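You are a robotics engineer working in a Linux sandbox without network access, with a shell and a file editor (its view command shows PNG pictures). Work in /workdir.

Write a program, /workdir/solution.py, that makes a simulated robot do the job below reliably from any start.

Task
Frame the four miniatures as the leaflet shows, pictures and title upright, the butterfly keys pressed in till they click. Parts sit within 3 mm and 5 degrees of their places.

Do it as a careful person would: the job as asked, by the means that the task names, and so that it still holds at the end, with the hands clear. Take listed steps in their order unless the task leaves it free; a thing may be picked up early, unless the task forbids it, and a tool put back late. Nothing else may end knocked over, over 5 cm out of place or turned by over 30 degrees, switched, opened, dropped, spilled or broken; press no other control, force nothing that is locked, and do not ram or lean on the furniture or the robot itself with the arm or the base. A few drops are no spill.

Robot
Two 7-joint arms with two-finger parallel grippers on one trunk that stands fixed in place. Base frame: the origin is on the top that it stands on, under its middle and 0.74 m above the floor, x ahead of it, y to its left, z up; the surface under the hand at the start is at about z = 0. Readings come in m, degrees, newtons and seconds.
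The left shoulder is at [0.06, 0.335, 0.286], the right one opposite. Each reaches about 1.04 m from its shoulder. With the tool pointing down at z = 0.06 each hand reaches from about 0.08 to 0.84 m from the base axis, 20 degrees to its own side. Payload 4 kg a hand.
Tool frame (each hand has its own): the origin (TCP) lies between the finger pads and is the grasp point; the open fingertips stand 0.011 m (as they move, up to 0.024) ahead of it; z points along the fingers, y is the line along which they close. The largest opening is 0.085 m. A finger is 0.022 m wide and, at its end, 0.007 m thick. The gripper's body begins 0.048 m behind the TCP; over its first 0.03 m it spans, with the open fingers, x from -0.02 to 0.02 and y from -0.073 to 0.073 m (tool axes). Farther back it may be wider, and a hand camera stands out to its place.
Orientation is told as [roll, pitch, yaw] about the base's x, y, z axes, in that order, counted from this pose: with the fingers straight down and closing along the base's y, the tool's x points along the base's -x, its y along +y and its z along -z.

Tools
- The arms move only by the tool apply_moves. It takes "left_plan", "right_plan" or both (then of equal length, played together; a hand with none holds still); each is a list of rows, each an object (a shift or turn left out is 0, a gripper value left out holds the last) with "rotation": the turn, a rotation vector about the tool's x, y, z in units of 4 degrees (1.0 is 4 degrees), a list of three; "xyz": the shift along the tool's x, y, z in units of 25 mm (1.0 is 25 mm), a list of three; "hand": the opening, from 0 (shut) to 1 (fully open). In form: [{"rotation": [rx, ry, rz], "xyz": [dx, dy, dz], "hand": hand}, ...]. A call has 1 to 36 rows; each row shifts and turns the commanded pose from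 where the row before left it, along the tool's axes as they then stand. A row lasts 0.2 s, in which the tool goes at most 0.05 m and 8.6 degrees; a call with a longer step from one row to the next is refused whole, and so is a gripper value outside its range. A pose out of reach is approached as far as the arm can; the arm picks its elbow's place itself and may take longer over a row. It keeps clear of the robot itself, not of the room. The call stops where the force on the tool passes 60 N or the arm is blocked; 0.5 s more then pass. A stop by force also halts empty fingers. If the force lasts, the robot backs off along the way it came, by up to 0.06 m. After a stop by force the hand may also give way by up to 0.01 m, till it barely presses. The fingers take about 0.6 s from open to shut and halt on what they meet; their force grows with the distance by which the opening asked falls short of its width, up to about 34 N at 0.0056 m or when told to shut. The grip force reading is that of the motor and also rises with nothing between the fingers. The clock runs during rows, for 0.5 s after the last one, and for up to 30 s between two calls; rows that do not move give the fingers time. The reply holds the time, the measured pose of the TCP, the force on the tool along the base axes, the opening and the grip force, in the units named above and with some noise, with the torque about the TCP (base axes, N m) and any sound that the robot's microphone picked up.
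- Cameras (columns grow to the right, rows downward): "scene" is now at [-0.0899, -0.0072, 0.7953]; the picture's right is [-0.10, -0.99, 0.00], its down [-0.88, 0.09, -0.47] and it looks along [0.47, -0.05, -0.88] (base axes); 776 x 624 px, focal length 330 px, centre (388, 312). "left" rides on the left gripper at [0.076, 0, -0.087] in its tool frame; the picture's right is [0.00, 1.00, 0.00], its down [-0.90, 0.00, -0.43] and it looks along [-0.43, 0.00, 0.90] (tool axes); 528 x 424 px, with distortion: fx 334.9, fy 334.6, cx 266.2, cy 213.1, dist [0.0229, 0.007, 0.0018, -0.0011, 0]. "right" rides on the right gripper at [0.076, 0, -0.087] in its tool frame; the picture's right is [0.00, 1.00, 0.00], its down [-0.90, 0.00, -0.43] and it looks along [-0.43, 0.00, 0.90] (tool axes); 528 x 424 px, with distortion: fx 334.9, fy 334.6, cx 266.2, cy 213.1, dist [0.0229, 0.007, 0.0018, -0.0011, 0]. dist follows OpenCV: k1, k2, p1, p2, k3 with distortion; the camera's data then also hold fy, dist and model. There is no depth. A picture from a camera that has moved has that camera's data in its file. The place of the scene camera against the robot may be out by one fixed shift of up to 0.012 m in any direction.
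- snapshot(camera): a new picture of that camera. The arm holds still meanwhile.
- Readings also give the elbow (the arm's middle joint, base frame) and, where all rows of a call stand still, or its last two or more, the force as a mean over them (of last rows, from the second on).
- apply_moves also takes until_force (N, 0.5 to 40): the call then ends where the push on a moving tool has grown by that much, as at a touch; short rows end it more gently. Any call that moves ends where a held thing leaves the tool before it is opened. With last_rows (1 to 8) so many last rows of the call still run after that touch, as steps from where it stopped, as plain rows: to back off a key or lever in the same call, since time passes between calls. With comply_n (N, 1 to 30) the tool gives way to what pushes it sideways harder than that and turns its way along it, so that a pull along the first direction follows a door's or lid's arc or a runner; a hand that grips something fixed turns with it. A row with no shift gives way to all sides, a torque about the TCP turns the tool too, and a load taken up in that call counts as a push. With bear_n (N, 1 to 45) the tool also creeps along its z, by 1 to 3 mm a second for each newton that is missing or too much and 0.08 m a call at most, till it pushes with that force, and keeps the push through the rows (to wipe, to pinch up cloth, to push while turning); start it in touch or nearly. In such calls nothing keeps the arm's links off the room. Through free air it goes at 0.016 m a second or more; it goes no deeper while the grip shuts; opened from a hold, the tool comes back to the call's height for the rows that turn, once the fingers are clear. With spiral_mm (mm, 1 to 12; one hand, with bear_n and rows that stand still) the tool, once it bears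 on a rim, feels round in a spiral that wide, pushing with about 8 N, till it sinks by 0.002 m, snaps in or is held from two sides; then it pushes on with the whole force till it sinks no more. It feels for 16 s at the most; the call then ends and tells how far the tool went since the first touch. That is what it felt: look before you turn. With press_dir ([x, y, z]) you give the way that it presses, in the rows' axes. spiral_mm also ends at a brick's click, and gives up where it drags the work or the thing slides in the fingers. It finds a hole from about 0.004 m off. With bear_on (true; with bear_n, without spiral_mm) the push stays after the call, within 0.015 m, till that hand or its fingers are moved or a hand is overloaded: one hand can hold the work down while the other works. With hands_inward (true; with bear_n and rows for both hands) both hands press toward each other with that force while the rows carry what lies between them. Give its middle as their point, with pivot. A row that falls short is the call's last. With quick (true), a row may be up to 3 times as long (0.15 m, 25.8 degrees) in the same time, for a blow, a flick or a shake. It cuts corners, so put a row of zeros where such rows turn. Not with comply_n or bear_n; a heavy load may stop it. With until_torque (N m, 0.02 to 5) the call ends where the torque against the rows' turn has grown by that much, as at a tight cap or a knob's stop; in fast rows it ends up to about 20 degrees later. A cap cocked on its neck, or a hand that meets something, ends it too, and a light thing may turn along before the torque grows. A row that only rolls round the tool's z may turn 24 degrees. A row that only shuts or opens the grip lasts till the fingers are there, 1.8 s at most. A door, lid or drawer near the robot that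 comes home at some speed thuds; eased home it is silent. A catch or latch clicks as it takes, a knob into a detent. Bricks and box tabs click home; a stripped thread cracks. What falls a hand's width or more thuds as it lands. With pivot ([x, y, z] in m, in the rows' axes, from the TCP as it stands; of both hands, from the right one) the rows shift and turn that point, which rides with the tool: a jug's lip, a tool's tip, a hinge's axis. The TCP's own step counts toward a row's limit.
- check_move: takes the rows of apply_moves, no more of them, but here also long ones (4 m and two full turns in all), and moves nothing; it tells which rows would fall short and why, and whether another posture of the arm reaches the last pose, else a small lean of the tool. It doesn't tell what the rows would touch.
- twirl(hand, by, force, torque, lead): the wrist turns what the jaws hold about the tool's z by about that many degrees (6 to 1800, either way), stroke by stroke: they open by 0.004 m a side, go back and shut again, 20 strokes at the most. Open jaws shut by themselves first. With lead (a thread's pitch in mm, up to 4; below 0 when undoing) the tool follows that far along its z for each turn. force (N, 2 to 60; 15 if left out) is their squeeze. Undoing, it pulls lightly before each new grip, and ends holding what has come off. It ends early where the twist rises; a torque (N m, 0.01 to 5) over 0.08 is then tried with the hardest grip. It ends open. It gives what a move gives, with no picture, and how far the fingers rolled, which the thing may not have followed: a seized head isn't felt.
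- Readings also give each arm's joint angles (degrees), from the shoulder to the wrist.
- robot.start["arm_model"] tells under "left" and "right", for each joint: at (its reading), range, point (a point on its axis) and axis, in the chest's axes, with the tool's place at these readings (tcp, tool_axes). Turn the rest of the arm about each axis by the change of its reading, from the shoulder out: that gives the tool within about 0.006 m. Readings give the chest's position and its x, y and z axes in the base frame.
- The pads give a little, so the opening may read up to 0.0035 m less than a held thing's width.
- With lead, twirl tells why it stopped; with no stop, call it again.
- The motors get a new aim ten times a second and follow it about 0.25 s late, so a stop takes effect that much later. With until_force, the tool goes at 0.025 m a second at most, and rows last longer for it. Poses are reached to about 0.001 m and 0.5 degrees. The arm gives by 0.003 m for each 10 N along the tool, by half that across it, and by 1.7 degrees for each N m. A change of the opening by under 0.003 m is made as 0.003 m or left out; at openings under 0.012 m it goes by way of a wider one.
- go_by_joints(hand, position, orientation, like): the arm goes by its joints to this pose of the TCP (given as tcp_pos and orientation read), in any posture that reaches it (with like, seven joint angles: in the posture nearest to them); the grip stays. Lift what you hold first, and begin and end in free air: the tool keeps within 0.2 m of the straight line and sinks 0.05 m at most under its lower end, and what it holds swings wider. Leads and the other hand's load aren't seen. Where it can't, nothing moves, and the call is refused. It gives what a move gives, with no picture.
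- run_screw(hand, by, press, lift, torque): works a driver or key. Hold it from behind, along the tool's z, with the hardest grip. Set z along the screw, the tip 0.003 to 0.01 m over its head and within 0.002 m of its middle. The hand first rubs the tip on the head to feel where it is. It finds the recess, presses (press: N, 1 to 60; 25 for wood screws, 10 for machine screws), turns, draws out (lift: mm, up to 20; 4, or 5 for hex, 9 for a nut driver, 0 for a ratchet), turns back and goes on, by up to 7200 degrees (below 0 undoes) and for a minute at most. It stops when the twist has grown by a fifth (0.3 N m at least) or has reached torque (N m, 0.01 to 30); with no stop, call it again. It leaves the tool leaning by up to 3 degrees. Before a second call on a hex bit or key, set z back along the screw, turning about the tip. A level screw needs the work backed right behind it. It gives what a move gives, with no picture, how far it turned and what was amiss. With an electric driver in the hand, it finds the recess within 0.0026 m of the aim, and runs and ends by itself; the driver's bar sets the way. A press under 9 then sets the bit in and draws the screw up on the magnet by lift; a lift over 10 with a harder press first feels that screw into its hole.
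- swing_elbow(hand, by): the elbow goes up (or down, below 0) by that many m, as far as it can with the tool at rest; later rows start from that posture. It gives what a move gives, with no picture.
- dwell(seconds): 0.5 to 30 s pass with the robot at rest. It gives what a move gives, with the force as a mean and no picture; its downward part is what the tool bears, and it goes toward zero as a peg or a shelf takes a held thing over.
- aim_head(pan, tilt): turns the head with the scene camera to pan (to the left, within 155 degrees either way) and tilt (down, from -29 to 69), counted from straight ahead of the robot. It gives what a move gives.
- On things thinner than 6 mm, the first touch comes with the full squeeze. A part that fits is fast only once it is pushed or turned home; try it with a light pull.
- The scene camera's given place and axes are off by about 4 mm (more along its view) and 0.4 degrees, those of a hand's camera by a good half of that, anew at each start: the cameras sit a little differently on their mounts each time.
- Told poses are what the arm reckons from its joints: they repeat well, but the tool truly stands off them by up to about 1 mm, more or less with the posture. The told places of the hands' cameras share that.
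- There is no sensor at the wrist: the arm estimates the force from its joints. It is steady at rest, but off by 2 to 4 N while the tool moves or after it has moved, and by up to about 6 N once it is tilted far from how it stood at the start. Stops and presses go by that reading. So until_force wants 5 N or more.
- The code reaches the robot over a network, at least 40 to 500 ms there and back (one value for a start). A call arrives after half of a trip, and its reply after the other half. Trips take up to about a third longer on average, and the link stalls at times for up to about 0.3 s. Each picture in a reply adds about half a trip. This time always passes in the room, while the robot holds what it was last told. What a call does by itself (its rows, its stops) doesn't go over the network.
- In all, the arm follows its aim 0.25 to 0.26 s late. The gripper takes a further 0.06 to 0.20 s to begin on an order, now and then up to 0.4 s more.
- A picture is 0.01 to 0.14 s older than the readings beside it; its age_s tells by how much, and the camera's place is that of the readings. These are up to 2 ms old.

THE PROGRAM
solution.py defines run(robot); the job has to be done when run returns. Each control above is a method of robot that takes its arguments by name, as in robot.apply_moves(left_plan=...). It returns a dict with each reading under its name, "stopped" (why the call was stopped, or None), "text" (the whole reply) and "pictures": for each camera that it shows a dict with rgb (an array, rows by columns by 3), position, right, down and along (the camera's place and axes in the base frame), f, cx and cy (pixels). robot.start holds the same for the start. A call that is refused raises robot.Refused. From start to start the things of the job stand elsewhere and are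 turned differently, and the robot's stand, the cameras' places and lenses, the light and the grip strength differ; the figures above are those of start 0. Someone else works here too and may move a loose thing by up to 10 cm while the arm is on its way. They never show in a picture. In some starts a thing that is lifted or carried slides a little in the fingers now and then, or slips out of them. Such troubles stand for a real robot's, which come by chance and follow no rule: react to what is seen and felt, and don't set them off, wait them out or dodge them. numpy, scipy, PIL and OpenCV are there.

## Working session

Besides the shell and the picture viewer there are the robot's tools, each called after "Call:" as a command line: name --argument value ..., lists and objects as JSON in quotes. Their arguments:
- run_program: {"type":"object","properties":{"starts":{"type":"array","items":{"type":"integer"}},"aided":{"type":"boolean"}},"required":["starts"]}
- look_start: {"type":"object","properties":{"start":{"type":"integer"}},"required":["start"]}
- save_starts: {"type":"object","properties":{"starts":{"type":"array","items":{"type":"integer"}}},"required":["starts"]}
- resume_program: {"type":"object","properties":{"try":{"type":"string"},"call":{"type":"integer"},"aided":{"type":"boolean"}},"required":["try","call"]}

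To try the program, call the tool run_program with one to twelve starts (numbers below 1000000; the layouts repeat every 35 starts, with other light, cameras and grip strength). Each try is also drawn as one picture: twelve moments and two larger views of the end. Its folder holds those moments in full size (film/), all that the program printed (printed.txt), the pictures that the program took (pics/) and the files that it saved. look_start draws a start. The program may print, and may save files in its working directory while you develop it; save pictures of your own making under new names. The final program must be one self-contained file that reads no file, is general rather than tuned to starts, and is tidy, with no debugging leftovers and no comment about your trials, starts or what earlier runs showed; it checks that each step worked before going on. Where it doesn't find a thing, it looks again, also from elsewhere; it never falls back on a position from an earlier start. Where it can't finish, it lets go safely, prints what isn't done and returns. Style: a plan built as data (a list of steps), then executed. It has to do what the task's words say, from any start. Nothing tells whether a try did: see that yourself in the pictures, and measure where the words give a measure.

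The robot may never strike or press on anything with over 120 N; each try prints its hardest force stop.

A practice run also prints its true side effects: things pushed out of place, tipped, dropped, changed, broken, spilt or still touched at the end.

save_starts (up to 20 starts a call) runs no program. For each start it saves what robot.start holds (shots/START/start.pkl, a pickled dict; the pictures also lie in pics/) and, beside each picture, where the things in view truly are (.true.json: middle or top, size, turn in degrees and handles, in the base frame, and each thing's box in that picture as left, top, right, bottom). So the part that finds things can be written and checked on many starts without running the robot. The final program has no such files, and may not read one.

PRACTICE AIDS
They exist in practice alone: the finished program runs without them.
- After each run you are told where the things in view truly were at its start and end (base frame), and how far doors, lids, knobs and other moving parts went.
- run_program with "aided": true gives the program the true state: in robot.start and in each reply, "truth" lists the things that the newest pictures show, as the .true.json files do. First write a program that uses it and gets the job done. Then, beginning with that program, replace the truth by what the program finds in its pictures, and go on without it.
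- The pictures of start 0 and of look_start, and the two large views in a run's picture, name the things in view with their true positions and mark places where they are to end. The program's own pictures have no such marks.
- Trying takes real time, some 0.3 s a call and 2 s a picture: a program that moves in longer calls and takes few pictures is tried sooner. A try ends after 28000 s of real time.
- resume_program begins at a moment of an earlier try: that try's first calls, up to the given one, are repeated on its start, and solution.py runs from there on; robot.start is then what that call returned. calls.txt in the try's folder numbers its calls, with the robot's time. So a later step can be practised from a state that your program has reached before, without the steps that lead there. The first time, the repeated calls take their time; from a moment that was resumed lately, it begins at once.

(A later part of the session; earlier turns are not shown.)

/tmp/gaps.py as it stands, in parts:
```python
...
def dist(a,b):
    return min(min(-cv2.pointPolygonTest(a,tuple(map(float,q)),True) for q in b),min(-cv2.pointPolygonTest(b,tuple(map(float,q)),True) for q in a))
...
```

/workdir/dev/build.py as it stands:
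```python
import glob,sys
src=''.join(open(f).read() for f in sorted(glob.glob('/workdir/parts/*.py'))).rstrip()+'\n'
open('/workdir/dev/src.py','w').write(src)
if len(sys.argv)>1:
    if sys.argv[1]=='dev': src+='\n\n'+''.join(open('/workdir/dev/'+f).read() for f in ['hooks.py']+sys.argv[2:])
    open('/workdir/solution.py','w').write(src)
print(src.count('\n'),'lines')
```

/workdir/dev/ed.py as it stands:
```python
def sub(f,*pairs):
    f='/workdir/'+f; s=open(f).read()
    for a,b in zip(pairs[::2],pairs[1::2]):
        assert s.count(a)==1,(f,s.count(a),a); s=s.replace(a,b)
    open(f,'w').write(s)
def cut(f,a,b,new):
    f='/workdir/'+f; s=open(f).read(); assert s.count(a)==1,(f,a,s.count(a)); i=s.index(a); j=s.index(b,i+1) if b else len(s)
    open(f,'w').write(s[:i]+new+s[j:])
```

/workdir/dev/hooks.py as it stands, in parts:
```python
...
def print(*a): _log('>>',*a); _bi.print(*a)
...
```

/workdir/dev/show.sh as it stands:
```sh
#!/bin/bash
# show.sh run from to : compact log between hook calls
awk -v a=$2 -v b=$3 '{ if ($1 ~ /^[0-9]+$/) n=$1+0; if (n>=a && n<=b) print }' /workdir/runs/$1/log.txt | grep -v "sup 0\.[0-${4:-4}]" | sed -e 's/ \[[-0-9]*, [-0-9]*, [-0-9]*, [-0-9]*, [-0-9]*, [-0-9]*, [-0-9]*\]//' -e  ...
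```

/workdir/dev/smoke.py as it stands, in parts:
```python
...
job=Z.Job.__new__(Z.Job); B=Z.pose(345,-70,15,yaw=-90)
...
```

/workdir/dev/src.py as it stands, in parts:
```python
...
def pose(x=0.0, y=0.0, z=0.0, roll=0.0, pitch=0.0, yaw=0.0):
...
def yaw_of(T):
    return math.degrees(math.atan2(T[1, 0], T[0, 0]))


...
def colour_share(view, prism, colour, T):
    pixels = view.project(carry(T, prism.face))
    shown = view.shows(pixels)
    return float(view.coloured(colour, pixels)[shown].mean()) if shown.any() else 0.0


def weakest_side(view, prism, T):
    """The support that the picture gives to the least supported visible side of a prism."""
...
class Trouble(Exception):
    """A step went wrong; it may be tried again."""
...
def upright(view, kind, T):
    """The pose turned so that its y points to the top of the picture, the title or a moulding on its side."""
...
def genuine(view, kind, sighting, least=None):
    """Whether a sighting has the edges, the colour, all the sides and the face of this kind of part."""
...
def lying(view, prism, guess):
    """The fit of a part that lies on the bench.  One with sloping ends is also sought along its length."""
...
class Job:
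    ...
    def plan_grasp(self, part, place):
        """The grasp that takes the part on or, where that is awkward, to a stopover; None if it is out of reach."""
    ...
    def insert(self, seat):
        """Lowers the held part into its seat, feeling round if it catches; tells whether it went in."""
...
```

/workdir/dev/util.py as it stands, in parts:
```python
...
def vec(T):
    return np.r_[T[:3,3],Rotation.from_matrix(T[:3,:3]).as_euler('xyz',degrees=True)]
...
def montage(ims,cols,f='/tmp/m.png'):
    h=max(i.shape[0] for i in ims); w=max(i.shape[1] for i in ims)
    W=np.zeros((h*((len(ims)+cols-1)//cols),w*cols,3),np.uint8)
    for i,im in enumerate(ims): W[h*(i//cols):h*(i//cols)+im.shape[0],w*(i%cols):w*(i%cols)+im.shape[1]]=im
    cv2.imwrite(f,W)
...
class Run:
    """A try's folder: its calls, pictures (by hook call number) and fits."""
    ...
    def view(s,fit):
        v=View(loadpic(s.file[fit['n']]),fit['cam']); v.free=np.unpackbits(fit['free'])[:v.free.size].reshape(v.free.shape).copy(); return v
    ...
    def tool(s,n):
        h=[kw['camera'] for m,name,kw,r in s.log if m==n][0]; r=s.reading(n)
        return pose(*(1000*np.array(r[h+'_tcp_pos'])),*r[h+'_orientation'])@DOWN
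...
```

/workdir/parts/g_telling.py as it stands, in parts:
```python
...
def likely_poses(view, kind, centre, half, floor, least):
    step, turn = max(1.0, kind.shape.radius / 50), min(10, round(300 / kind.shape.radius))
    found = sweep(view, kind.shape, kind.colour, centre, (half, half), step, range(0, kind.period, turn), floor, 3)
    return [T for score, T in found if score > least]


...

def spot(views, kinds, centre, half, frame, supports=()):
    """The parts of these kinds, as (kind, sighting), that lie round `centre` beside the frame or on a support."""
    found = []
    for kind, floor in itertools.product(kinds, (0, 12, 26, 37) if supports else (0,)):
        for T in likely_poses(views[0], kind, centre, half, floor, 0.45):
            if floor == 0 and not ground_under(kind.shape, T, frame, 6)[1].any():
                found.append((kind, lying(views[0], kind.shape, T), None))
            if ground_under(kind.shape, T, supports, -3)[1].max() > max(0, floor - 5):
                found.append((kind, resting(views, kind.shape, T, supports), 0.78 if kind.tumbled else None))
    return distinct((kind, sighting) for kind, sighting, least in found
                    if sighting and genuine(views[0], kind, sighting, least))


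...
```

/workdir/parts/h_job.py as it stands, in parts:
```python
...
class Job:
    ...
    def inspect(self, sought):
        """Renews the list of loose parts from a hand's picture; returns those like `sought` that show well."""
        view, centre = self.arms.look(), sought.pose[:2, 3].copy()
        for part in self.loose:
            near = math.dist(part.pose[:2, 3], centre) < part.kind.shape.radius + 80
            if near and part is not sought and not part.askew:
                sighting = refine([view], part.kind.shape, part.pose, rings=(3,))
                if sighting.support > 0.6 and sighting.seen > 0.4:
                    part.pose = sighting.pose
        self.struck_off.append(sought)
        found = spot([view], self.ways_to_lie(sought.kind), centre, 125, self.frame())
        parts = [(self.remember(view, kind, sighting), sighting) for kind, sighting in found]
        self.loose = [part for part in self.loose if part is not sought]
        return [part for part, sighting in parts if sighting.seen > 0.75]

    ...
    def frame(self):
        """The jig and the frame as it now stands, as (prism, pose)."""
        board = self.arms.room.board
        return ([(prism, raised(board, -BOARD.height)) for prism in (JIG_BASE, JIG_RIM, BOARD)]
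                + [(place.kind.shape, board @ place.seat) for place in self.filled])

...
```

```bash
cd /workdir && bash dev/show.sh 021_start109 166 200 4 | head -90; awk 'NR>=850 && NR<=870' runs/021_start109/log.txt | cut -c1-200
```

```text
166 apply r t 354.7 [329.6,309.4,90.7] [0,0.2,-4.3] F [-0.2,-0.3,-0.3] w 32.0 25.7 
167 go_by r t 356.3 [332.8,306.5,91.6] [0.1,0.2,-7.4] F [-1.0,0.6,2.8] w 0.0 20.6 stopped (right hand): the held thing left the tool; the commanded pose is now the measur
>> fit the left moulding: the moulding slipped out of the fingers
168 apply r t 357.9 [332.8,306.4,91.3] [0,0.2,-7.4] F [-1.0,0.6,2.9] w 84.8 0.1 
169 go_by r t 360.3 [332.2,271.5,173.7] [0.3,9.9,-44.7] F [0.6,0.6,2.0] w 84.8 0.0 
170 snapshot right
171 apply r t 361.5 [366.6,307.0,172.9] [-0.1,9.9,-45.1] F [0.9,1.2,-0.3] w 84.8 0.0 
172 snapshot right
 fit sits MOULDING [344.91,27.77,15.45,0,0,180.0] d [0,-1.72,-0.05,0,0,-0.06] sup 0.99 seen 0.01
 fit lying MOULDING_ON_SHORT_SIDE [323.88,323.98,0,0,0,152.88] d [1.63,-0.46,0,0,0,-0.12] sup 0.79 seen 0.86
 fit lying MOULDING_ON_LONG_SIDE [327.04,322.36,0,0,0,152.91] d [-1.92,-0.45,0,0,0,-0.09] sup 0.70 seen 0.90
 fit lying MOULDING_ON_LONG_SIDE [364.28,303.3,0,0,0,152.89] d [-1.84,0.02,0,0,0,-0.03] sup 0.57 seen 1.00
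 fit lying MOULDING_ON_LONG_SIDE [358.87,306.06,0,0,0,152.9] d [0.24,0.02,0,0,0,-0.02] sup 0.56 seen 1.00
 fit lying MOULDING_ON_LONG_SIDE [353.17,308.98,0,0,0,152.89] d [2.64,0.02,0,0,0,-0.02] sup 0.61 seen 1.00
 fit lying MOULDING_ON_LONG_SIDE [353.15,308.99,0,0,0,152.89] d [-1.35,0.02,0,0,0,-0.02] sup 0.61 seen 1.00
 fit lying MOULDING_ON_LONG_SIDE [349.44,310.87,0,0,0,152.86] d [-1.18,0.03,0,0,0,-0.06] sup 0.62 seen 1.00
 fit lying MOULDING_ON_LONG_SIDE [344.09,313.62,0,0,0,152.8] d [0.83,0.03,0,0,0,-0.12] sup 0.67 seen 1.00
 fit lying MOULDING_ON_LONG_SIDE [340.06,315.68,0,0,0,152.79] d [1.36,0.02,0,0,0,-0.12] sup 0.91 seen 1.00
 fit lying MOULDING_ON_LONG_SIDE [340.06,315.68,0,0,0,152.79] d [-2.64,0.02,0,0,0,-0.12] sup 0.91 seen 1.00
 fit lying MOULDING_ON_LONG_SIDE [334.66,318.45,0,0,0,152.94] d [-0.57,0.01,0,0,0,0.03] sup 0.69 seen 1.00
 fit lying MOULDING_ON_LONG_SIDE [332.62,319.5,0,0,0,152.9] d [-2.28,0.01,0,0,0,-0.02] sup 0.70 seen 0.97
 fit lying MOULDING_ON_LONG_SIDE [327.03,322.37,0,0,0,152.92] d [0,0,0,0,0,0.0] sup 0.70 seen 0.90
 fit lying MOULDING_ON_LONG_SIDE [324.44,323.7,0,0,0,152.89] d [-1.08,0,0,0,0,-0.02] sup 0.70 seen 0.89
 fit lying MOULDING_ON_LONG_SIDE [319.46,326.25,0,0,0,152.92] d [0.51,-0.01,0,0,0,0.01] sup 0.70 seen 0.85
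 fit lying MOULDING_ON_LONG_SIDE [317.08,327.47,0,0,0,152.91] d [-0.81,-0.01,0,0,0,-0.0] sup 0.69 seen 0.84
 fit lying MOULDING_ON_LONG_SIDE [313.08,329.51,0,0,0,152.93] d [-0.32,-0.01,0,0,0,0.02] sup 0.69 seen 0.81
 fit lying MOULDING_ON_LONG_SIDE [310.16,330.99,0,0,0,152.93] d [-1.05,0.01,0,0,0,0.02] sup 0.68 seen 0.80
 fit lying MOULDING_ON_LONG_SIDE [304.62,333.83,0,0,0,152.91] d [1.18,0,0,0,0,-0.01] sup 0.67 seen 0.78
 fit lying MOULDING_ON_LONG_SIDE [302.01,335.16,0,0,0,152.92] d [0.11,0,0,0,0,0.01] sup 0.67 seen 0.76
 fit lying MOULDING_ON_LONG_SIDE [296.82,337.81,0,0,0,152.92] d [1.94,0,0,0,0,0.01] sup 0.66 seen 0.74
 fit lying MOULDING_ON_LONG_SIDE [296.78,337.83,0,0,0,152.92] d [-2.02,0,0,0,0,0.01] sup 0.66 seen 0.74
 fit lying MOULDING_ON_LONG_SIDE [289.98,341.32,0,0,0,152.94] d [1.63,0,0,0,0,0.03] sup 0.65 seen 0.71
173 go_by r t 372.1 [609.3,20.4,233.3] [-1.0,4.8,-91.7] F [-0.5,0.1,2.2] w 84.8 0.1 
174 go_by r t 373.5 [653.4,-164.6,316.7] [-0.8,3.3,-117.5] F [-0.9,-0.1,1.1] w 84.8 0.0 
175 go_by r t 375.2 [636.1,-343.0,279.2] [-0.7,2.3,-143.5] F [-0.8,0.4,1.2] w 84.8 0.1 
176 go_by r t 379.6 [193.1,-696.9,369.8] [-0.1,0.1,110.0] F [0.5,-0.2,1.1] w 84.8 0.0 
177 go_by l t 383.6 [333.1,582.5,332.2] [-10.3,-13.7,-67.8] F [-1.4,0.4,1.2] w 84.8 0.0 
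178 go_by l t 385.8 [374.8,503.9,262.0] [-24.0,-10.3,-45.6] F [-1.4,1.4,2.2] w 84.8 0.0 
179 go_by l t 387.2 [381.0,455.8,227.2] [-30.4,-5.0,-35.9] F [0.7,0.8,1.5] w 85.1 0.1 
180 go_by l t 389.3 [383.5,400.1,176.0] [-34.8,0,-27.2] F [-1.4,0.1,0.4] w 85.1 0.0 
181 snapshot left
 fit lying MOULDING_ON_SHORT_SIDE [328.28,346.43,0,0,0,153.38] d [1.27,-1.21,0,0,0,0.38] sup 0.63 seen 0.83
 fit lying MOULDING_ON_LONG_SIDE [332.29,344.42,0,0,0,153.31] d [-3.22,-1.23,0,0,0,0.31] sup 0.53 seen 0.84
 fit lying MOULDING_ON_LONG_SIDE [349.99,335.62,0,0,0,153.21] d [0.23,-0.08,0,0,0,-0.1] sup 0.59 seen 0.94
 fit lying MOULDING_ON_LONG_SIDE [349.97,335.63,0,0,0,153.21] d [-3.74,-0.08,0,0,0,-0.1] sup 0.59 seen 0.94
 fit lying MOULDING_ON_LONG_SIDE [344.14,338.53,0,0,0,153.32] d [-1.23,-0.06,0,0,0,0.01] sup 0.52 seen 0.91
 fit lying MOULDING_ON_LONG_SIDE [337.81,341.67,0,0,0,153.34] d [1.84,-0.02,0,0,0,0.03] sup 0.51 seen 0.87
 fit lying MOULDING_ON_LONG_SIDE [335.34,342.87,0,0,0,153.36] d [0.58,0.01,0,0,0,0.04] sup 0.52 seen 0.86
 fit lying MOULDING_ON_LONG_SIDE [335.34,342.88,0,0,0,153.36] d [-3.41,0.01,0,0,0,0.04] sup 0.52 seen 0.86
 fit lying MOULDING_ON_LONG_SIDE [329.12,346.0,0,0,0,153.32] d [-0.45,0.01,0,0,0,0.01] sup 0.52 seen 0.83
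 fit lying MOULDING_ON_LONG_SIDE [326.55,347.3,0,0,0,153.3] d [-1.58,0,0,0,0,-0.01] sup 0.51 seen 0.82
 fit lying MOULDING_ON_LONG_SIDE [324.12,348.53,0,0,0,153.28] d [-2.85,0,0,0,0,-0.04] sup 0.50 seen 0.81
182 go_by l t 395.3 [285.7,261.2,175.6] [-35.1,0,153.4] F [-1.6,0.6,0.4] w 85.1 0.0 
183 snapshot left
 fit lying MOULDING [369.17,436.6,0,0,0,-171.61] d [1.48,-2.64,0,0,0,-0.61] sup 0.60 seen 1.00
 fit lying MOULDING_ON_SHORT_SIDE [359.41,305.84,0,0,0,153.12] d [-1.94,-0.65,0,0,0,0.12] sup 0.86 seen 0.74
 fit lying MOULDING_ON_SHORT_SIDE [378.36,442.2,0,0,0,8.4] d [5.16,-1.33,0,0,0,-0.6] sup 0.53 seen 1.00
 fit lying MOULDING_ON_LONG_SIDE [355.46,307.83,0,0,0,153.13] d [2.49,-0.63,0,0,0,0.13] sup 0.80 seen 0.76
 fit lying MOULDING_ON_LONG_SIDE [391.87,289.38,0,0,0,153.13] d [-0.82,0,0,0,0,-0.0] sup 0.71 seen 0.59
 fit lying MOULDING_ON_LONG_SIDE [388.49,291.08,0,0,0,153.09] d [-1.04,0.01,0,0,0,-0.04] sup 0.71 seen 0.60
 fit lying MOULDING_ON_LONG_SIDE [386.18,292.25,0,0,0,153.09] d [-2.45,0.01,0,0,0,-0.04] sup 0.72 seen 0.61
 fit lying MOULDING_ON_LONG_SIDE [379.43,295.68,0,0,0,153.1] d [1.13,0,0,0,0,-0.03] sup 0.73 seen 0.64
 fit lying MOULDING_ON_LONG_SIDE [379.35,295.72,0,0,0,153.09] d [-2.79,0,0,0,0,-0.04] sup 0.74 seen 0.64
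 fit lying MOULDING_ON_LONG_SIDE [376.8,297.01,0,0,0,153.1] d [-3.93,0,0,0,0,-0.04] sup 0.74 seen 0.66
 fit lying MOULDING_ON_LONG_SIDE [367.53,301.72,0,0,0,153.1] d [2.47,0,0,0,0,-0.03] sup 0.75 seen 0.70
 fit lying MOULDING_ON_LONG_SIDE [365.09,302.96,0,0,0,153.1] d [1.2,-0.01,0,0,0,-0.03] sup 0.76 seen 0.71
 fit lying MOULDING_ON_LONG_SIDE [363.36,303.83,0,0,0,153.1] d [-0.86,-0.01,0,0,0,-0.03] sup 0.77 seen 0.72
 fit lying MOULDING_ON_LONG_SIDE [355.46,307.83,0,0,0,153.13] d [4.0,0,0,0,0,0.0] sup 0.80 seen 0.76
 fit lying MOULDING_ON_LONG_SIDE [355.46,307.83,0,0,0,153.13] d [0,0,0,0,0,-0.0] sup 0.80 seen 0.76
 fit lying MOULDING_ON_LONG_SIDE [350.63,310.29,0,0,0,153.1] d [1.42,-0.01,0,0,0,-0.04] sup 0.81 seen 0.78
 fit lying MOULDING_ON_LONG_SIDE [346.28,312.49,0,0,0,153.12] d [2.3,-0.01,0,0,0,-0.01] sup 0.83 seen 0.80
 fit lying MOULDING_ON_LONG_SIDE [344.59,313.35,0,0,0,153.1] d [0.19,-0.02,0,0,0,-0.03] sup 0.83 seen 0.81
 fit lying MOULDING_ON_LONG_SIDE [344.59,313.35,0,0,0,153.1] d [-3.81,-0.02,0,0,0,-0.03] sup 0.83 seen 0.81
 fit lying MOULDING_ON_LONG_SIDE [340.37,315.5,0,0,0,153.09] d [-3.07,-0.02,0,0,0,-0.04] sup 0.87 seen 0.83
 fit lying MOULDING_ON_LONG_SIDE [335.85,317.78,0,0,0,153.11] d [-2.02,-0.02,0,0,0,-0.02] sup 0.75 seen 0.85
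 fit lying MOULDING_ON_LONG_SIDE [335.28,318.07,0,0,0,153.12] d [-5.38,-0.02,0,0,0,-0.01] sup 0.74 seen 0.85
 fit lying MOULDING_ON_LONG_SIDE [326.92,322.3,0,0,0,153.11] d [0,-0.02,0,0,0,-0.02] sup 0.67 seen 0.89
 fit lying MOULDING_ON_LONG_SIDE [323.35,324.11,0,0,0,153.11] d [0,-0.01,0,0,0,-0.02] sup 0.64 seen 0.91
 fit lying MOULDING_ON_LONG_SIDE [319.79,325.93,0,0,0,153.1] d [0,-0.03,0,0,0,-0.03] sup 0.61 seen 0.93
 fit lying MOULDING_ON_LONG_SIDE [378.19,442.44,0,0,0,8.43] d [5.03,-1.06,0,0,0,-0.57] sup 0.51 seen 1.00
 fit lying MOULDING_ON_LONG_SIDE [360.2,440.33,0,0,0,8.35] d [1.89,0.55,0,0,0,-0.08] sup 0.50 seen 1.00
 fit lying MOULDING_ON_LONG_SIDE [370.02,441.15,0,0,0,8.57] d [-0.27,-0.07,0,0,0,0.14] sup 0.50 seen 1.00
 fit lying MOULDING_ON_LONG_SIDE [378.14,442.37,0,0,0,8.44] d [3.93,-0.06,0,0,0,0.01] sup 0.50 seen 1.00
 fit lying MOULDING_ON_LONG_SIDE [378.22,442.37,0,0,0,8.42] d [0.01,-0.07,0,0,0,-0.01] sup 0.50 seen 1.00
 fit lying MOULDING_ON_LONG_SIDE [378.31,442.42,0,0,0,8.43] d [-3.89,-0.03,0,0,0,0.0] sup 0.50 seen 1.00
184 go_by l t 399.3 [297.1,230.8,175.2] [-35.0,-0.1,153.0] F [-0.7,0.2,1.2] w 85.1 0.1 
185 snapshot left
 fit lying MOULDING [360.12,435.57,0,0,0,-171.68] d [-2.55,-4.93,0,0,0,-0.68] sup 0.62 seen 1.00
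 fit lying MOULDING_ON_SHORT_SIDE [354.62,283.45,0,0,0,153.16] d [-4.07,1.24,0,0,0,0.16] sup 0.51 seen 0.81
 fit lying MOULDING_ON_SHORT_SIDE [368.5,300.9,0,0,0,153.14] d [-1.92,7.71,0,0,0,-5.86] sup 0.82 seen 0.80
     fit resting MOULDING_ON_LONG_SIDE [327.57, 28.67, 17.97, 5.06, -4.49, -1.78] d [-4.96, 2.56, -8.03, 5.06, -4.49, -1.78] sup 0.43 seen 1.00
     fit resting MOULDING_ON_LONG_SIDE [324.31, 31.01, 19.51, 11.35, -8.2, -3.74] d [-3.2, 2.39, 1.59, 6.13, -3.87, -1.6] sup 0.32 seen 0.88
     fit resting MOULDING_ON_LONG_SIDE [268.31, -108.52, 71.63, 7.16, 0.02, 90.49] d [-15.97, -7.42, 34.63, 7.16, 0.02, 0.49] sup 0.63 seen 0.81
     fit resting MOULDING_ON_LONG_SIDE [267.17, -117.52, 83.08, 12.26, -0.97, 90.03] d [-9.0, 2.64, 11.21, 5.1, -1.04, -0.33] sup 0.37 seen 0.77
     fit resting MOULDING_ON_LONG_SIDE [362.74, -108.36, 42.71, 0.12, -7.94, 46.89] d [7.01, -0.88, 5.71, 0.12, -7.94, 1.89] sup 0.20 seen 0.69
     fit resting MOULDING_ON_LONG_SIDE [361.77, -112.52, 42.91, -0.69, -9.28, 47.17] d [-3.63, -2.13, 0.71, -0.76, -1.33, 0.28] sup 0.18 seen 0.62
     fit resting MOULDING_ON_LONG_SIDE [355.54, 13.73, 43.53, 0.59, -5.74, -2.44] d [-1.63, -1.19, 6.53, 0.59, -5.74, -2.44] sup 0.39 seen 0.89
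     fit resting MOULDING_ON_LONG_SIDE [355.62, 16.83, 40.03, 3.45, -6.96, -3.06] d [-0.4, 3.07, -3.51, 2.8, -1.22, -0.6] sup 0.27 seen 0.75
267 go_by l  t 665.7 [484.9, 381.7, 279.7] [-7.2, 3.7, -164.6] F [-0.9, -0.4, -1.4] w 85.1 0.0 [-3, 16, -2, 93, 9, 69, -18]  
268 go_by l  t 669.4 [193.0, 696.1, 370.1] [-0.1, 0.2, -109.9] F [-1.9, 0.9, -0.2] w 85.1 0.0 [-66, 10, 5, 84, -1, 86, 1]  
269 go_by r  t 672.9 [433.9, -393.1, 293.1] [0.4, -3.4, -171.5] F [-0.2, 1.0, 0.8] w 84.8 0.0 [-10, 13, -2, 94, 2, 76, 16]  
270 go_by r  t 676.0 [261.9, -41.5, 200.5] [-2.9, 1.0, -90.0] F [-0.6, -0.3, 2.1] w 84.8 0.0 [12, 23, -54, 110, 18, 57, 17]  
271 apply r  t 677.4 [257.5, -55.0, 106.1] [-3.0, 1.0, -90.0] F [-1.0, 0.2, 1.6] w 44.8 0.1 [19, 31, -44, 121, 28, 40, 8]  
272 snapshot right
     fit check_before_grip MOULDING [252.2, -64.6, 39.29, -2.92, 1.44, -90.2] d [1.09, -2.31, -0.09, 0.06, 0.41, -0.17] sup 0.51 seen 0.96
     fit check_before_grip MOULDING_ON_SHORT_SIDE [251.43, -63.51, 39.43, -2.78, 0.96, -89.9] d [0.01, -3.09, -0.01, 0.19, -0.09, 0.11] sup 0.36 seen 0.80
     fit check_before_grip MOULDING_ON_LONG_SIDE [251.35, -61.18, 39.46, -2.9, 1.22, -89.93] d [-2.33, -3.17, -0.03, 0.07, 0.17, 0.08] sup 0.35 seen 0.91
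>> fit the left moulding: the moulding is no longer where it was
273 apply r  t 679.0 [257.4, -55.0, 106.2] [-2.9, 1.0, -90.0] F [-1.2, 0.2, 1.5] w 84.8 0.1 [19, 30, -44, 121, 28, 40, 8]  
274 go_by r  t 681.3 [229.8, -92.7, 173.6] [-0.1, 10.1, -90.0] F [-0.1, -0.6, 1.1] w 84.8 0.0 [-16, 17, -75, 130, 19, 38, 19]  
275 snapshot right
```

```bash
cd /workdir && cat dev/util.py; ls runs/021_start109/pics | sed -n 1,200p | grep png | tr '\n' ' ' | cut -c1-2500
```

```text
import sys,json,pickle,glob,os,time
sys.path.insert(0,'/workdir/dev')
import numpy as np,cv2
np.set_printoptions(precision=2,suppress=True,linewidth=200)
import src as S
from src import *
def loadpic(f):
    p=json.load(open(f[:-4]+'.json')); p['rgb']=cv2.imread(f)[...,::-1].copy(); return p
def vec(T):
    return np.r_[T[:3,3],Rotation.from_matrix(T[:3,:3]).as_euler('xyz',degrees=True)]
def truth(s):
    T={}
    for f in glob.glob(f'/workdir/shots/{s}/pics/*.true.json'):
        for t in json.load(open(f))['things']: T[(t['name'],tuple(t['centre']))]=t
    return list(T.values())
def tpose(t):
    return pose(t['centre'][0]*1000,t['centre'][1]*1000,t['foot_top_z'][0]*1000,yaw=t['yaw']+(45 if 'key' in t['name'] else 0))
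def overlay(view,items,scale=2,crop=None):
    im=cv2.resize(view.image[...,::-1].astype(np.uint8),None,fx=scale,fy=scale,interpolation=cv2.INTER_CUBIC)
    m=cv2.resize(view.free,None,fx=scale,fy=scale,interpolation=cv2.INTER_NEAREST)
    cs,_=cv2.findContours(m,cv2.RETR_LIST,cv2.CHAIN_APPROX_SIMPLE); cv2.drawContours(im,cs,-1,(255,0,255),1)
    for shape,T,col in items:
        P,_,w=shape.edges(carry(inv(T),view.pose[:3,3]))
        for p in (view.project(carry(T,P))+.5)*scale-.5: cv2.circle(im,(int(round(p[0])),int(round(p[1]))),1 if scale>1 else 0,col,-1)
    if crop is not None:
        (x,y),r=crop; x=int(x*scale);y=int(y*scale); r=int(r*scale)
        im=cv2.copyMakeBorder(im,r,r,r,r,0)[max(y,0):max(y,0)+2*r,max(x,0):max(x,0)+2*r]
    return im
def montage(ims,cols,f='/tmp/m.png'):
    h=max(i.shape[0] for i in ims); w=max(i.shape[1] for i in ims)
    W=np.zeros((h*((len(ims)+cols-1)//cols),w*cols,3),np.uint8)
    for i,im in enumerate(ims): W[h*(i//cols):h*(i//cols)+im.shape[0],w*(i%cols):w*(i%cols)+im.shape[1]]=im
    cv2.imwrite(f,W)
def mkshape(spec):
    if isinstance(spec,str): return getattr(S,spec)
    if isinstance(spec,tuple): return Round(*spec[1])
    return Group((mkshape(m),T) for m,T in spec)
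class Run:
    """A try's folder: its calls, pictures (by hook call number) and fits."""
    def __init__(s,name):
        s.dir='/workdir/runs/'+name; s.log=pickle.load(open(s.dir+'/log.pkl','rb')); s.fits=pickle.load(open(s.dir+'/fits.pkl','rb'))
        snaps=[(n,kw['camera']) for n,name,kw,r in s.log if name=='snapshot']
        files=sorted(f for f in glob.glob(s.dir+'/pics/*.png') if not os.path.basename(f).startswith('000'))
        files.sort(key=lambda f:int(os.path.basename(f).split('_')[0]))
        s.file=dict(zip([n for n,c in snaps][::-1],files[::-1]))
    def view(s,fit):
        v=View(loadpic(s.file[fit['n']]),fit['cam']); v.free=np.unpackbits(fit['free'])[:v.free.size].reshape(v.free.shape).copy(); return v
    def reading(s,n):
        return [r for m,name,kw,r in s.log if m<=n and isinstance(r,dict) and 'left_tcp_pos' in r][-1]
    def tool(s,n):
        h=[kw['camera'] for m,name,kw,r in s.log if m==n][0]; r=s.reading(n)
        return pose(*(1000*np.array(r[h+'_tcp_pos'])),*r[h+'_orientation'])@DOWN
def crops(R,items,r=70,scale=3,cols=4,f='/tmp/m.png'):
    """items: (call n, base point or None)"""
    ims=[]
    for n,pt in items:
        fs=[q for q in R.fits if n in q['ns']]
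        v=View(loadpic(R.file[n]),fs[0]['cams'][fs[0]['ns'].index(n)] if fs else told_pose(loadpic(R.file[n])))
        c=v.project(np.array([pt],float))[0] if pt is not None else (264,212)
        im=overlay(v,[],scale,(c,r)).copy(); cv2.putText(im,str(n),(4,18),0,0.6,(255,255,255),2); ims.append(im)
    if f: montage(ims,cols,f)
    return ims
def truths(R,n,name):
    r=[r for m,nm,kw,r in R.log if m==n][0]
    return [(t['centre'],t['yaw'],t['tilt'],t['foot_top_z']) for t in r.get('truth',[]) if name in t['name']]
def kind_of(t):
    n=t['name']
    if 'key' in n: return S.KEYS
    if 'plate' in n: return S.TITLE
    if 'mould' in n: return S.MOULDINGS
    for c,k in S.MINIATURES.items():
        if 'mini' in n and c in n: return k
def pictures(names,who=None):
    """(run, n, view, truth list) for each hand picture that has a fit."""
    for name in names:
        R=Run(name); done=set(); L={n:(nm,kw,r) for n,nm,kw,r in R.log}
        for f in R.fits:
            if f['n'] in done or L[f['n']][1].get('camera') not in('left','right') or (who and f['who'] not in who): continue
            done.add(f['n']); yield R,f['n'],R.view(f),L[f['n']][2].get('truth',[]),f['who']
000_left.png 000_right.png 000_scene.png 001_scene.png 009_left.png 012_left.png 019_right.png 022_right.png 026_scene.png 033_left.png 035_left.png 041_left.png 049_left.png 057_right.png 059_right.png 066_right.png 073_right.png 076_right.png 078_right.png 084_right.png 091_right.png 094_right.png 096_right.png 102_right.png 108_right.png 111_right.png 113_right.png 122_right.png 129_right.png 131_right.png 133_right.png 139_right.png 146_right.png 148_right.png 150_right.png 158_right.png 160_right.png 164_right.png 177_right.png 179_right.png 185_right.png 191_right.png 194_right.png 196_right.png 203_right.png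 205_right.png 215_left.png 218_left.png 220_left.png 222_left.png 225_scene.png 227_right.png 230_left.png 234_left.png 236_left.png 239_left.png 241_left.png 243_left.png 246_left.png 248_left.png 250_left.png 252_left.png 254_left.png 257_left.png 259_left.png 261_left.png 263_left.png 266_left.png 268_left.png 270_left.png 272_left.png 274_left.png 276_left.png 279_left.png 281_left.png 283_left.png 285_left.png 287_left.png 289_left.png 292_left.png 294_left.png 297_left.png 299_left.png 301_left.png 303_left.png 306_left.png 308_left.png 314_right.png 317_right.png 319_right.png 323_scene.png 325_right.png 328_left.png 331_left.png 333_left.png 335_left.png 337_left.png 340_left.png 342_left.png 344_left.png 
```

```bash
cd /workdir && python3 - <<'E'
import sys; sys.path.insert(0,'dev')
from util import *
R=Run('021_start109')
ims=[]
for n in (170,181,183,185):
    im=cv2.imread(R.file[n]); cv2.putText(im,str(n),(4,18),0,0.6,(255,255,255),2); ims.append(im)
montage(ims,2)
E
bash dev/show.sh 021_start109 185 215 6 | grep -v 'sup 0.[67]' | head -70
```

```text
185 snapshot left
 fit lying MOULDING_ON_SHORT_SIDE [368.5,300.9,0,0,0,153.14] d [-1.92,7.71,0,0,0,-5.86] sup 0.82 seen 0.80
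186 go_by l t 402.9 [326.1,216.5,175.2] [-35.0,-0.1,153.1] F [-1.8,-0.9,0.0] w 84.8 0.0 
187 snapshot left
188 go_by l t 408.6 [357.1,462.1,280.2] [-23.0,-8.8,-150.3] F [-1.9,-2.5,0.3] w 85.1 0.2 
189 go_by l t 412.1 [193.2,696.7,370.4] [0.1,0,-109.9] F [-0.2,1.2,-1.7] w 85.1 0.0 
190 snapshot scene
191 go_by r t 414.7 [193.1,-696.8,369.8] [-0.1,0.1,110.0] F [0.6,-0.4,1.1] w 84.8 0.0 
192 snapshot right
193 go_by r t 417.2 [193.1,-696.8,369.8] [-0.1,0.1,110.0] F [0.7,-0.2,1.1] w 84.8 0.1 
194 go_by l t 417.9 [193.6,696.5,370.1] [0.1,0,-110.0] F [-0.1,1.1,-1.9] w 85.1 0.0 
195 snapshot left
196 go_by l t 422.9 [357.4,558.3,331.5] [3.6,-0.3,171.2] F [-0.9,-0.4,0.3] w 85.1 0.1 
197 go_by l t 424.9 [397.6,458.6,261.4] [5.5,2.1,131.5] F [-2.3,1.6,0.5] w 85.1 0.1 
198 go_by l t 427.9 [393.5,329.5,173.9] [0.3,9.9,90.1] F [-0.1,1.7,-0.1] w 85.1 0.1 
199 snapshot left
200 apply l t 429.0 [343.3,330.0,173.7] [0.1,9.8,90.1] F [0.3,-1.5,-0.5] w 85.1 0.0 
201 snapshot left
 fit lying MOULDING_ON_LONG_SIDE [340.2,315.41,0,0,0,153.12] d [-3.24,-0.35,0,0,0,0.12] sup 0.88 seen 1.00
 fit lying MOULDING_ON_LONG_SIDE [340.2,315.41,0,0,0,153.11] d [0,0,0,0,0,-0.0] sup 0.88 seen 1.00
 fit lying MOULDING_ON_LONG_SIDE [340.2,315.42,0,0,0,153.12] d [-4.0,0,0,0,0,0.0] sup 0.88 seen 1.00
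202 go_by l t 444.9 [297.3,230.4,176.1] [-34.8,-0.1,153.3] F [0.6,0.5,-1.2] w 85.1 0.0 
203 snapshot left
204 go_by l t 457.8 [328.2,272.3,173.8] [0.3,9.9,45.3] F [-0.4,0.9,-0.2] w 85.1 0.1 
205 snapshot left
206 apply l t 458.9 [292.5,307.9,174.1] [-0.1,10.1,45.2] F [-1.0,0.5,1.1] w 85.1 0.1 
207 snapshot left
 fit lying MOULDING_ON_LONG_SIDE [339.88,315.75,0,0,0,153.06] d [1.24,0.01,0,0,0,-0.02] sup 0.93 seen 1.00
 fit lying MOULDING_ON_LONG_SIDE [339.87,315.75,0,0,0,153.06] d [-2.75,0.01,0,0,0,-0.02] sup 0.93 seen 1.00
208 go_by l t 477.5 [297.2,231.4,175.9] [-35.2,0.1,153.0] F [-1.9,-0.3,0.3] w 85.1 0.1 
209 snapshot left
210 go_by l t 482.8 [412.2,266.8,173.9] [0.3,9.9,-134.9] F [-2.2,0.1,0.6] w 85.1 0.2 
211 snapshot left
212 apply l t 483.9 [446.9,231.2,173.0] [0.1,9.8,-135.0] F [0.3,0.9,-0.2] w 85.1 0.0 
213 snapshot left
 fit lying MOULDING_ON_LONG_SIDE [340.44,314.98,0,0,0,153.03] d [0.36,-0.09,0,0,0,-0.01] sup 0.80 seen 1.00
 fit lying MOULDING_ON_LONG_SIDE [340.45,314.98,0,0,0,153.03] d [-3.64,-0.1,0,0,0,-0.01] sup 0.80 seen 1.00
214 go_by l t 494.7 [383.4,400.0,175.5] [-34.9,-0.1,-26.8] F [-3.0,-0.1,0.8] w 85.1 0.1 
215 snapshot left
```

View /tmp/m.png

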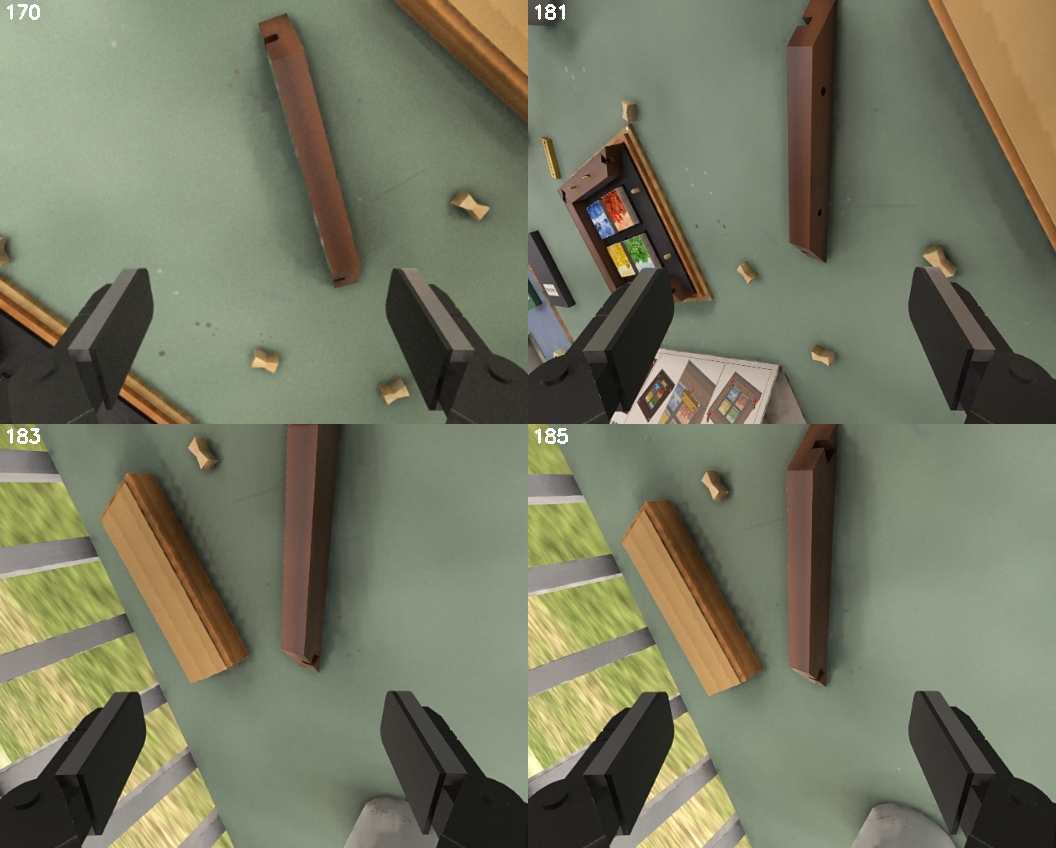

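```bash
cd /workdir && python3 - <<'E'
import sys; sys.path.insert(0,'dev')
from util import *
R=Run('021_start109')
T0=pose(340.2,315.4,0,yaw=153.1)
seen=set()
for f in R.fits:
    n=f['n']
    if n in seen or n<175 or f['who']!='lying': continue
    t=R.tool(n)
    if abs(t[2,2])>0.9 or math.dist(t[:2,3],T0[:2,3])>150: continue
    seen.add(n); v=R.view(f)
    out=[]
    for k in S.TUMBLED_MOULDINGS:
        s=lying(v,k.shape,T0)
        out.append('%s sup %.2f seen %.2f col %.2f weak %.2f gen %d up %.0f'%(vec(s.pose)[[0,1,5]].round(1),s.support,s.seen,colour_share(v,k.shape,k.colour,s.pose),weakest_side(v,k.shape,s.pose),genuine(v,k,s),yaw_of(upright(v,k,s.pose))))
    print(n,' | '.join(out))
E
```

```text
181 [340.5 316.  153.3] sup 0.67 seen 0.94 col 0.80 weak 0.00 gen 0 up 153 | [340.1 316.2 153.2] sup 0.88 seen 0.94 col 0.81 weak 0.91 gen 1 up 153
183 [340.3 315.5 153.1] sup 0.77 seen 0.83 col 0.87 weak 0.00 gen 0 up 153 | [340.4 315.5 153.1] sup 0.88 seen 0.83 col 0.87 weak 0.75 gen 1 up 153
185 [340.1 315.3 153.1] sup 0.70 seen 0.93 col 0.81 weak 0.00 gen 0 up 153 | [340.8 314.9 153. ] sup 0.85 seen 0.94 col 0.81 weak 0.42 gen 1 up 153
187 [339.7 315.8 153.2] sup 0.67 seen 1.00 col 0.81 weak 0.00 gen 0 up 153 | [340.4 315.5 153.1] sup 0.87 seen 1.00 col 0.80 weak 0.74 gen 1 up 153
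203 [340.2 315.4 153.2] sup 0.71 seen 0.93 col 0.81 weak 0.00 gen 0 up 153 | [341.3 314.8 153.1] sup 0.82 seen 0.94 col 0.81 weak 0.48 gen 1 up 153
209 [340.3 315.6 153.2] sup 0.70 seen 0.93 col 0.81 weak 0.00 gen 0 up 153 | [340.5 315.5 153.1] sup 0.85 seen 0.94 col 0.81 weak 0.72 gen 1 up 153
215 [340.4 315.9 153.3] sup 0.69 seen 0.93 col 0.81 weak 0.00 gen 0 up 153 | [340.  316.1 153.3] sup 0.88 seen 0.94 col 0.82 weak 0.91 gen 1 up 153
217 [340.3 315.5 153.1] sup 0.77 seen 0.83 col 0.86 weak 0.00 gen 0 up 153 | [340.7 315.3 153.1] sup 0.89 seen 0.82 col 0.86 weak 0.88 gen 1 up 153
219 [340.3 315.5 153.1] sup 0.71 seen 0.94 col 0.81 weak 0.00 gen 0 up 153 | [341.  315.2 153.1] sup 0.86 seen 0.94 col 0.81 weak 0.33 gen 1 up 153
221 [339.7 315.6 153.1] sup 0.67 seen 1.00 col 0.81 weak 0.00 gen 0 up 153 | [340.3 315.2 153.1] sup 0.89 seen 1.00 col 0.80 weak 0.70 gen 1 up 153
332 [340.1 315.3 153.1] sup 0.70 seen 0.93 col 0.81 weak 0.00 gen 0 up 153 | [341.5 314.6 153.1] sup 0.80 seen 0.93 col 0.83 weak 0.50 gen 1 up 153
334 [339.9 315.9 153.2] sup 0.67 seen 1.00 col 0.81 weak 0.00 gen 0 up 153 | [340.4 315.7 153.2] sup 0.86 seen 1.00 col 0.80 weak 0.73 gen 1 up 153
451 [338.8 315.9 153.1] sup 0.67 seen 1.00 col 0.81 weak 0.00 gen 0 up 153 | [340.3 315.1 153.1] sup 0.89 seen 1.00 col 0.81 weak 0.73 gen 1 up 153
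453 [340.3 315.7 153.1] sup 0.71 seen 0.94 col 0.81 weak 0.00 gen 0 up 153 | [340.9 315.4 153. ] sup 0.86 seen 0.94 col 0.81 weak 0.49 gen 1 up 153
455 [339.8 315.5 153.2] sup 0.66 seen 1.00 col 0.81 weak 0.00 gen 0 up 153 | [340.4 315.2 153.1] sup 0.87 seen 1.00 col 0.80 weak 0.71 gen 1 up 153
470 [340.4 315.8 153.2] sup 0.72 seen 0.94 col 0.81 weak 0.00 gen 0 up 153 | [341.6 315.2 153.1] sup 0.84 seen 0.94 col 0.81 weak 0.51 gen 1 up 153
476 [340.3 315.5 153.2] sup 0.71 seen 0.93 col 0.81 weak 0.00 gen 0 up 153 | [341.1 315.1 153.1] sup 0.85 seen 0.94 col 0.82 weak 0.42 gen 1 up 153
482 [340.4 315.7 153.2] sup 0.70 seen 0.93 col 0.80 weak 0.00 gen 0 up 153 | [339.8 316.  153.2] sup 0.90 seen 0.94 col 0.82 weak 0.94 gen 1 up 153
484 [340.3 315.5 153.1] sup 0.77 seen 0.83 col 0.86 weak 0.00 gen 0 up 153 | [340.7 315.3 153.1] sup 0.87 seen 0.82 col 0.87 weak 0.81 gen 1 up 153
486 [340.2 315.4 153.1] sup 0.70 seen 0.94 col 0.81 weak 0.00 gen 0 up 153 | [341.3 314.8 153. ] sup 0.82 seen 0.94 col 0.81 weak 0.44 gen 1 up 153
597 [340.3 315.5 153.2] sup 0.71 seen 0.93 col 0.81 weak 0.00 gen 0 up 153 | [340.9 315.2 153.2] sup 0.85 seen 0.94 col 0.81 weak 0.62 gen 1 up 153
599 [339.6 315.5 153.2] sup 0.67 seen 1.00 col 0.81 weak 0.00 gen 0 up 153 | [340.1 315.3 153.2] sup 0.88 seen 1.00 col 0.80 weak 0.61 gen 1 up 153
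```

```bash
cd /workdir && python3 - <<'E'
import sys; sys.path.insert(0,'dev')
from ed import sub
sub('parts/g_telling.py',
'''def spot(views, kinds, centre, half, frame, supports=()):
    """The parts of these kinds, as (kind, sighting), that lie round `centre` beside the frame or on a support."""
''',
'''def spot(views, kinds, centre, half, frame, supports=(), guesses=()):
    """The parts of these kinds, as (kind, sighting), that lie round `centre` beside the frame or on a support."""
''',
"for T in likely_poses(views[0], kind, centre, half, floor, 0.45):","for T in [*guesses, *likely_poses(views[0], kind, centre, half, floor, 0.45)]:")
sub('parts/h_job.py',"centre, 125, self.frame())","centre, 125, self.frame(), guesses=[sought.pose])")
E
cat dev/x_mould.py; echo ------; cat dev/x_roll.py; ls dev; grep -n '>>' -B8 runs/021_start114/log.txt | cut -c1-170 | head -24;  grep -n '>> fit' -B8 runs/021_start116/log.txt | cut -c1-170 | head -24
```

```text
# dev: lets mouldings fall onto their sides, so that the program has to roll them upright
def _upset(job,place,roll):
    arms=job.arms
    for i in range(4):
        part,_=job.approach(place)
        if part.kind.tumbled: print('on side',_NAMES[id(part.kind.shape)]); return
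        kind=part.kind; part.kind=replace(MOULDINGS,tips=(10,),offsets=(0,),max_tilt=0,tumbled=True,roll=roll*(70,60,78,66)[i]/66); TUMBLED_MOULDINGS.append(part.kind)
        try:
            grasp=job.plan_grasp(part,place)
            arms.use(grasp.hand); arms.open_wide(); arms.travel(part.pose@grasp.tool@pose(*MOULDINGS.look))
            job.check_before_grip=lambda part:None
            try: job.pick(part,grasp)
            finally: del job.check_before_grip
        finally: TUMBLED_MOULDINGS.pop(); part.kind=kind
        arms.load=(kind,arms.load[1])
        T=grasp.stopover
        if lean_of(T)<5: job.lay_down([T]); continue
        arms.travel(raised(T@grasp.tool,60)); arms.move(raised(T@grasp.tool,(45,45,35,55)[i]))
        arms.load=None; job.loose.append(Part(kind,pose(*T[:2,3]),lost=True))
        arms.set_fingers(70); arms.move(arms.aim@pose(z=-25)); arms.rise()
        print('let fall',_vec(T))
PLAN[4:]=[Step('upset',_upset,(BOTTOM,-66),2),fitting(BOTTOM),Step('upset',_upset,(SIDES[0],66),2),fitting(SIDES[0]),
          Step('upset',_upset,(SIDES[1],-66),2),fitting(SIDES[1])]
_att=Job.attempt
def _attempt(job,step): return _att(job,step) or step.title=='upset'
Job.attempt=_attempt
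_ld=Job.lay_down
def _lay(job,spots):
    k=job.arms.load[0]; _ld(job,spots); _log('>> laid',k.name,_NAMES.get(id(k.shape)),k.tumbled,_vec(job.loose[-1].pose),job.loose[-1].lost)
Job.lay_down=_lay
------
# dev: lays a key and the plate on their sides, so that the program has to roll them upright
def _upset(job,place):
    arms=job.arms; kind=place.kind
    part,_=job.approach(place)
    part.kind=replace(WAYS_TO_LIE[kind.name][1],shape=kind.shape)
    grasp=job.plan_grasp(part,place)
    arms.use(grasp.hand); arms.open_wide(); arms.travel(part.pose@grasp.tool@pose(*kind.look),grasp.joints)
    job.check_before_grip=lambda part:None
    try: job.pick(part,grasp)
    finally: del job.check_before_grip
    job.lay_down([grasp.stopover]); job.loose[-1].lost=True
    print('upset',kind.name,_vec(grasp.stopover))
for _p in (CORNERS[2],NAMEPLATE):
    _i=[s.title for s in PLAN].index('fit the '+_p.name)
    PLAN.insert(_i,Step('upset',_upset,(_p,)))
_ld=Job.lay_down
def _lay(job,spots):
    k=job.arms.load[0]; _ld(job,spots); _log('>> laid',k.name,_NAMES.get(id(k.shape)),k.tumbled,_vec(job.loose[-1].pose),job.loose[-1].lost)
Job.lay_down=_lay
build.py
ed.py
hooks.py
kin0.py
lib0.py
lib1.py
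mont.py
ortho0.py
res007.py
show.sh
smoke.py
src.py
util.py
x_mould.py
x_roll.py
x_survey.py
104-     fit sits MINIATURE [308.82, -35.03, 16.05, -0.02, 0.05, -89.89] d [0.97, -0.06, 0.56, 0.0, 0.05, 0.13] sup 0.92 seen 1.00
105-66 go_by l  t 153.8 [419.2, 340.6, 120.0] [0.2, 0.2, -167.3] F [-0.5, -0.4, 0.4] w 84.8 0.1 [-31, 28, -39, 118, 26, 42, -37]  
106-67 snapshot left
107-     fit inspect MOULDING [305.53, 245.77, -0.0, 0.0, 0.0, 10.0] d [-2.18, 3.36, -0.0, 0.0, 0.0, 0.3] sup 0.83 seen 0.72
108-     fit lying MINIATURE [417.9, 343.97, 0.0, -0.0, 0.0, 14.33] d [-0.3, -0.22, 0.0, -0.0, 0.0, -1.67] sup 0.82 seen 1.00
109-68 apply l  t 155.8 [417.1, 343.9, 50.6] [-0.3, 0.0, -165.8] F [-1.4, -0.7, 1.0] w 68.9 0.0 [-24, 36, -31, 122, 36, 31, -47]  
110-69 snapshot left
111-     fit check_before_grip MINIATURE [420.5, 343.3, 0.0, 0.0, 0.0, 104.7] d [-1.29, -2.36, -0.0, -0.0, -0.0, 0.37] sup 0.07 seen 1.00
112:>> fit the blue miniature: the blue miniature is no longer where it was
--
426-     fit sits group [346.67, -69.84, 14.91, 0.0, 0.02, -90.59] d [0.3, 1.6, -0.09, 0.0, 0.02, -0.11] sup 0.92 seen 0.39
427-     fit sits PLATE [253.1, -68.87, 37.32, -0.0, 0.02, -90.09] d [-0.02, 2.43, -0.08, -0.0, 0.0, 0.5] sup 0.50 seen 0.06
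428-     fit sits group [347.14, -70.24, 14.82, 0.03, 0.03, -90.55] d [0.69, 2.07, -0.18, 0.03, 0.03, -0.07] sup 0.88 seen 0.39
429-     fit sits PLATE [252.21, -69.2, 37.2, 0.02, 0.07, -91.42] d [-0.14, 1.08, -0.07, -0.02, 0.04, -0.87] sup 0.79 seen 0.11
430-     fit sits group [345.67, -70.4, 14.63, 0.02, -0.0, -90.48] d [0.87, 0.61, -0.37, 0.02, -0.0, 0.0] sup 0.88 seen 0.87
431-     fit sits PLATE [250.02, -69.12, 36.86, 0.04, 0.0, -90.55] d [-0.49, 0.35, -0.24, 0.02, 0.0, -0.07] sup 0.98 seen 1.00
432-     fit right_face group [249.94, -69.23, 36.86, 0.04, 0.0, -90.59] d [0.11, -0.08, -0.0, -0.0, -0.0, -0.05] sup 0.97 seen 1.00
433-267 go_by r  t 526.0 [193.4, -696.5, 369.7] [0.1, -0.2, 110.0] F [-0.4, -0.4, -0.6] w 85.3 0.0 [-69, 11, 1, 83, 0, 86, 0]  
434:>> The miniatures are framed.
216-     fit sits group [346.09, -269.05, 14.96, -0.0, -0.02, -90.49] d [-0.93, 0.75, -0.04, -0.0, -0.02, -0.16] sup 0.88 seen 0.55
217-     fit sits MOULDING [441.57, -270.02, 15.28, 0.01, 0.07, 89.26] d [-0.15, 0.52, -0.18, 0.01, 0.04, -0.25] sup 0.91 seen 1.00
218-145 go_by r  t 375.5 [277.0, -450.4, 157.8] [0.2, -10.0, -179.9] F [-0.2, -1.4, 0.7] w 85.1 0.1 [-69, 21, -56, 125, 24, 56, -3]  
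219-146 snapshot right
220-     fit lying MOULDING [209.13, -450.93, -0.0, 0.0, 0.0, 179.81] d [1.34, 1.17, -0.0, 0.0, 0.0, -0.19] sup 0.80 seen 1.00
221-147 apply r  t 379.1 [238.4, -450.4, 68.3] [0.0, -10.1, 179.9] F [-0.5, 0.2, 0.8] w 45.1 0.0 [-59, 30, -41, 138, 41, 36, -17]  
222-148 snapshot right
223-     fit check_before_grip MOULDING [209.09, -453.45, -0.0, 0.0, 0.0, 179.13] d [0.04, 2.52, 0.0, -0.0, 0.0, -0.68] sup 0.00 seen 0.99
224:>> fit the left moulding: the moulding is no longer where it was
```

```bash
cd /workdir && python3 - <<'E'
import sys; sys.path.insert(0,'dev')
from ed import sub
sub('dev/x_mould.py',"""            grasp=job.plan_grasp(part,place)
""","""            grasp=job.plan_grasp(part,place)
            if grasp is None: raise Trouble('hook: no grasp')
""")
sub('dev/x_roll.py',"""    grasp=job.plan_grasp(part,place)
""","""    grasp=job.plan_grasp(part,place)
    if grasp is None: part.kind=kind; return
""")
E
python3 dev/build.py dev x_mould.py && python3 dev/smoke.py | grep -v ' top$' | head -3
```

```text
1798 lines
158 {'lying', 'held_pose', 'right_face', 'resting'}
     fit held moulding [298.33, -58.6, 61.39, 0.19, -0.16, -90.01] d [2.68, -0.07, -1.59, -0.01, -0.06, -0.11] sup 0.78 seen 0.58
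butterfly key 13 left cost 21 [ 176. -150.    5.   70.    0.  -90.] 0.3s
```

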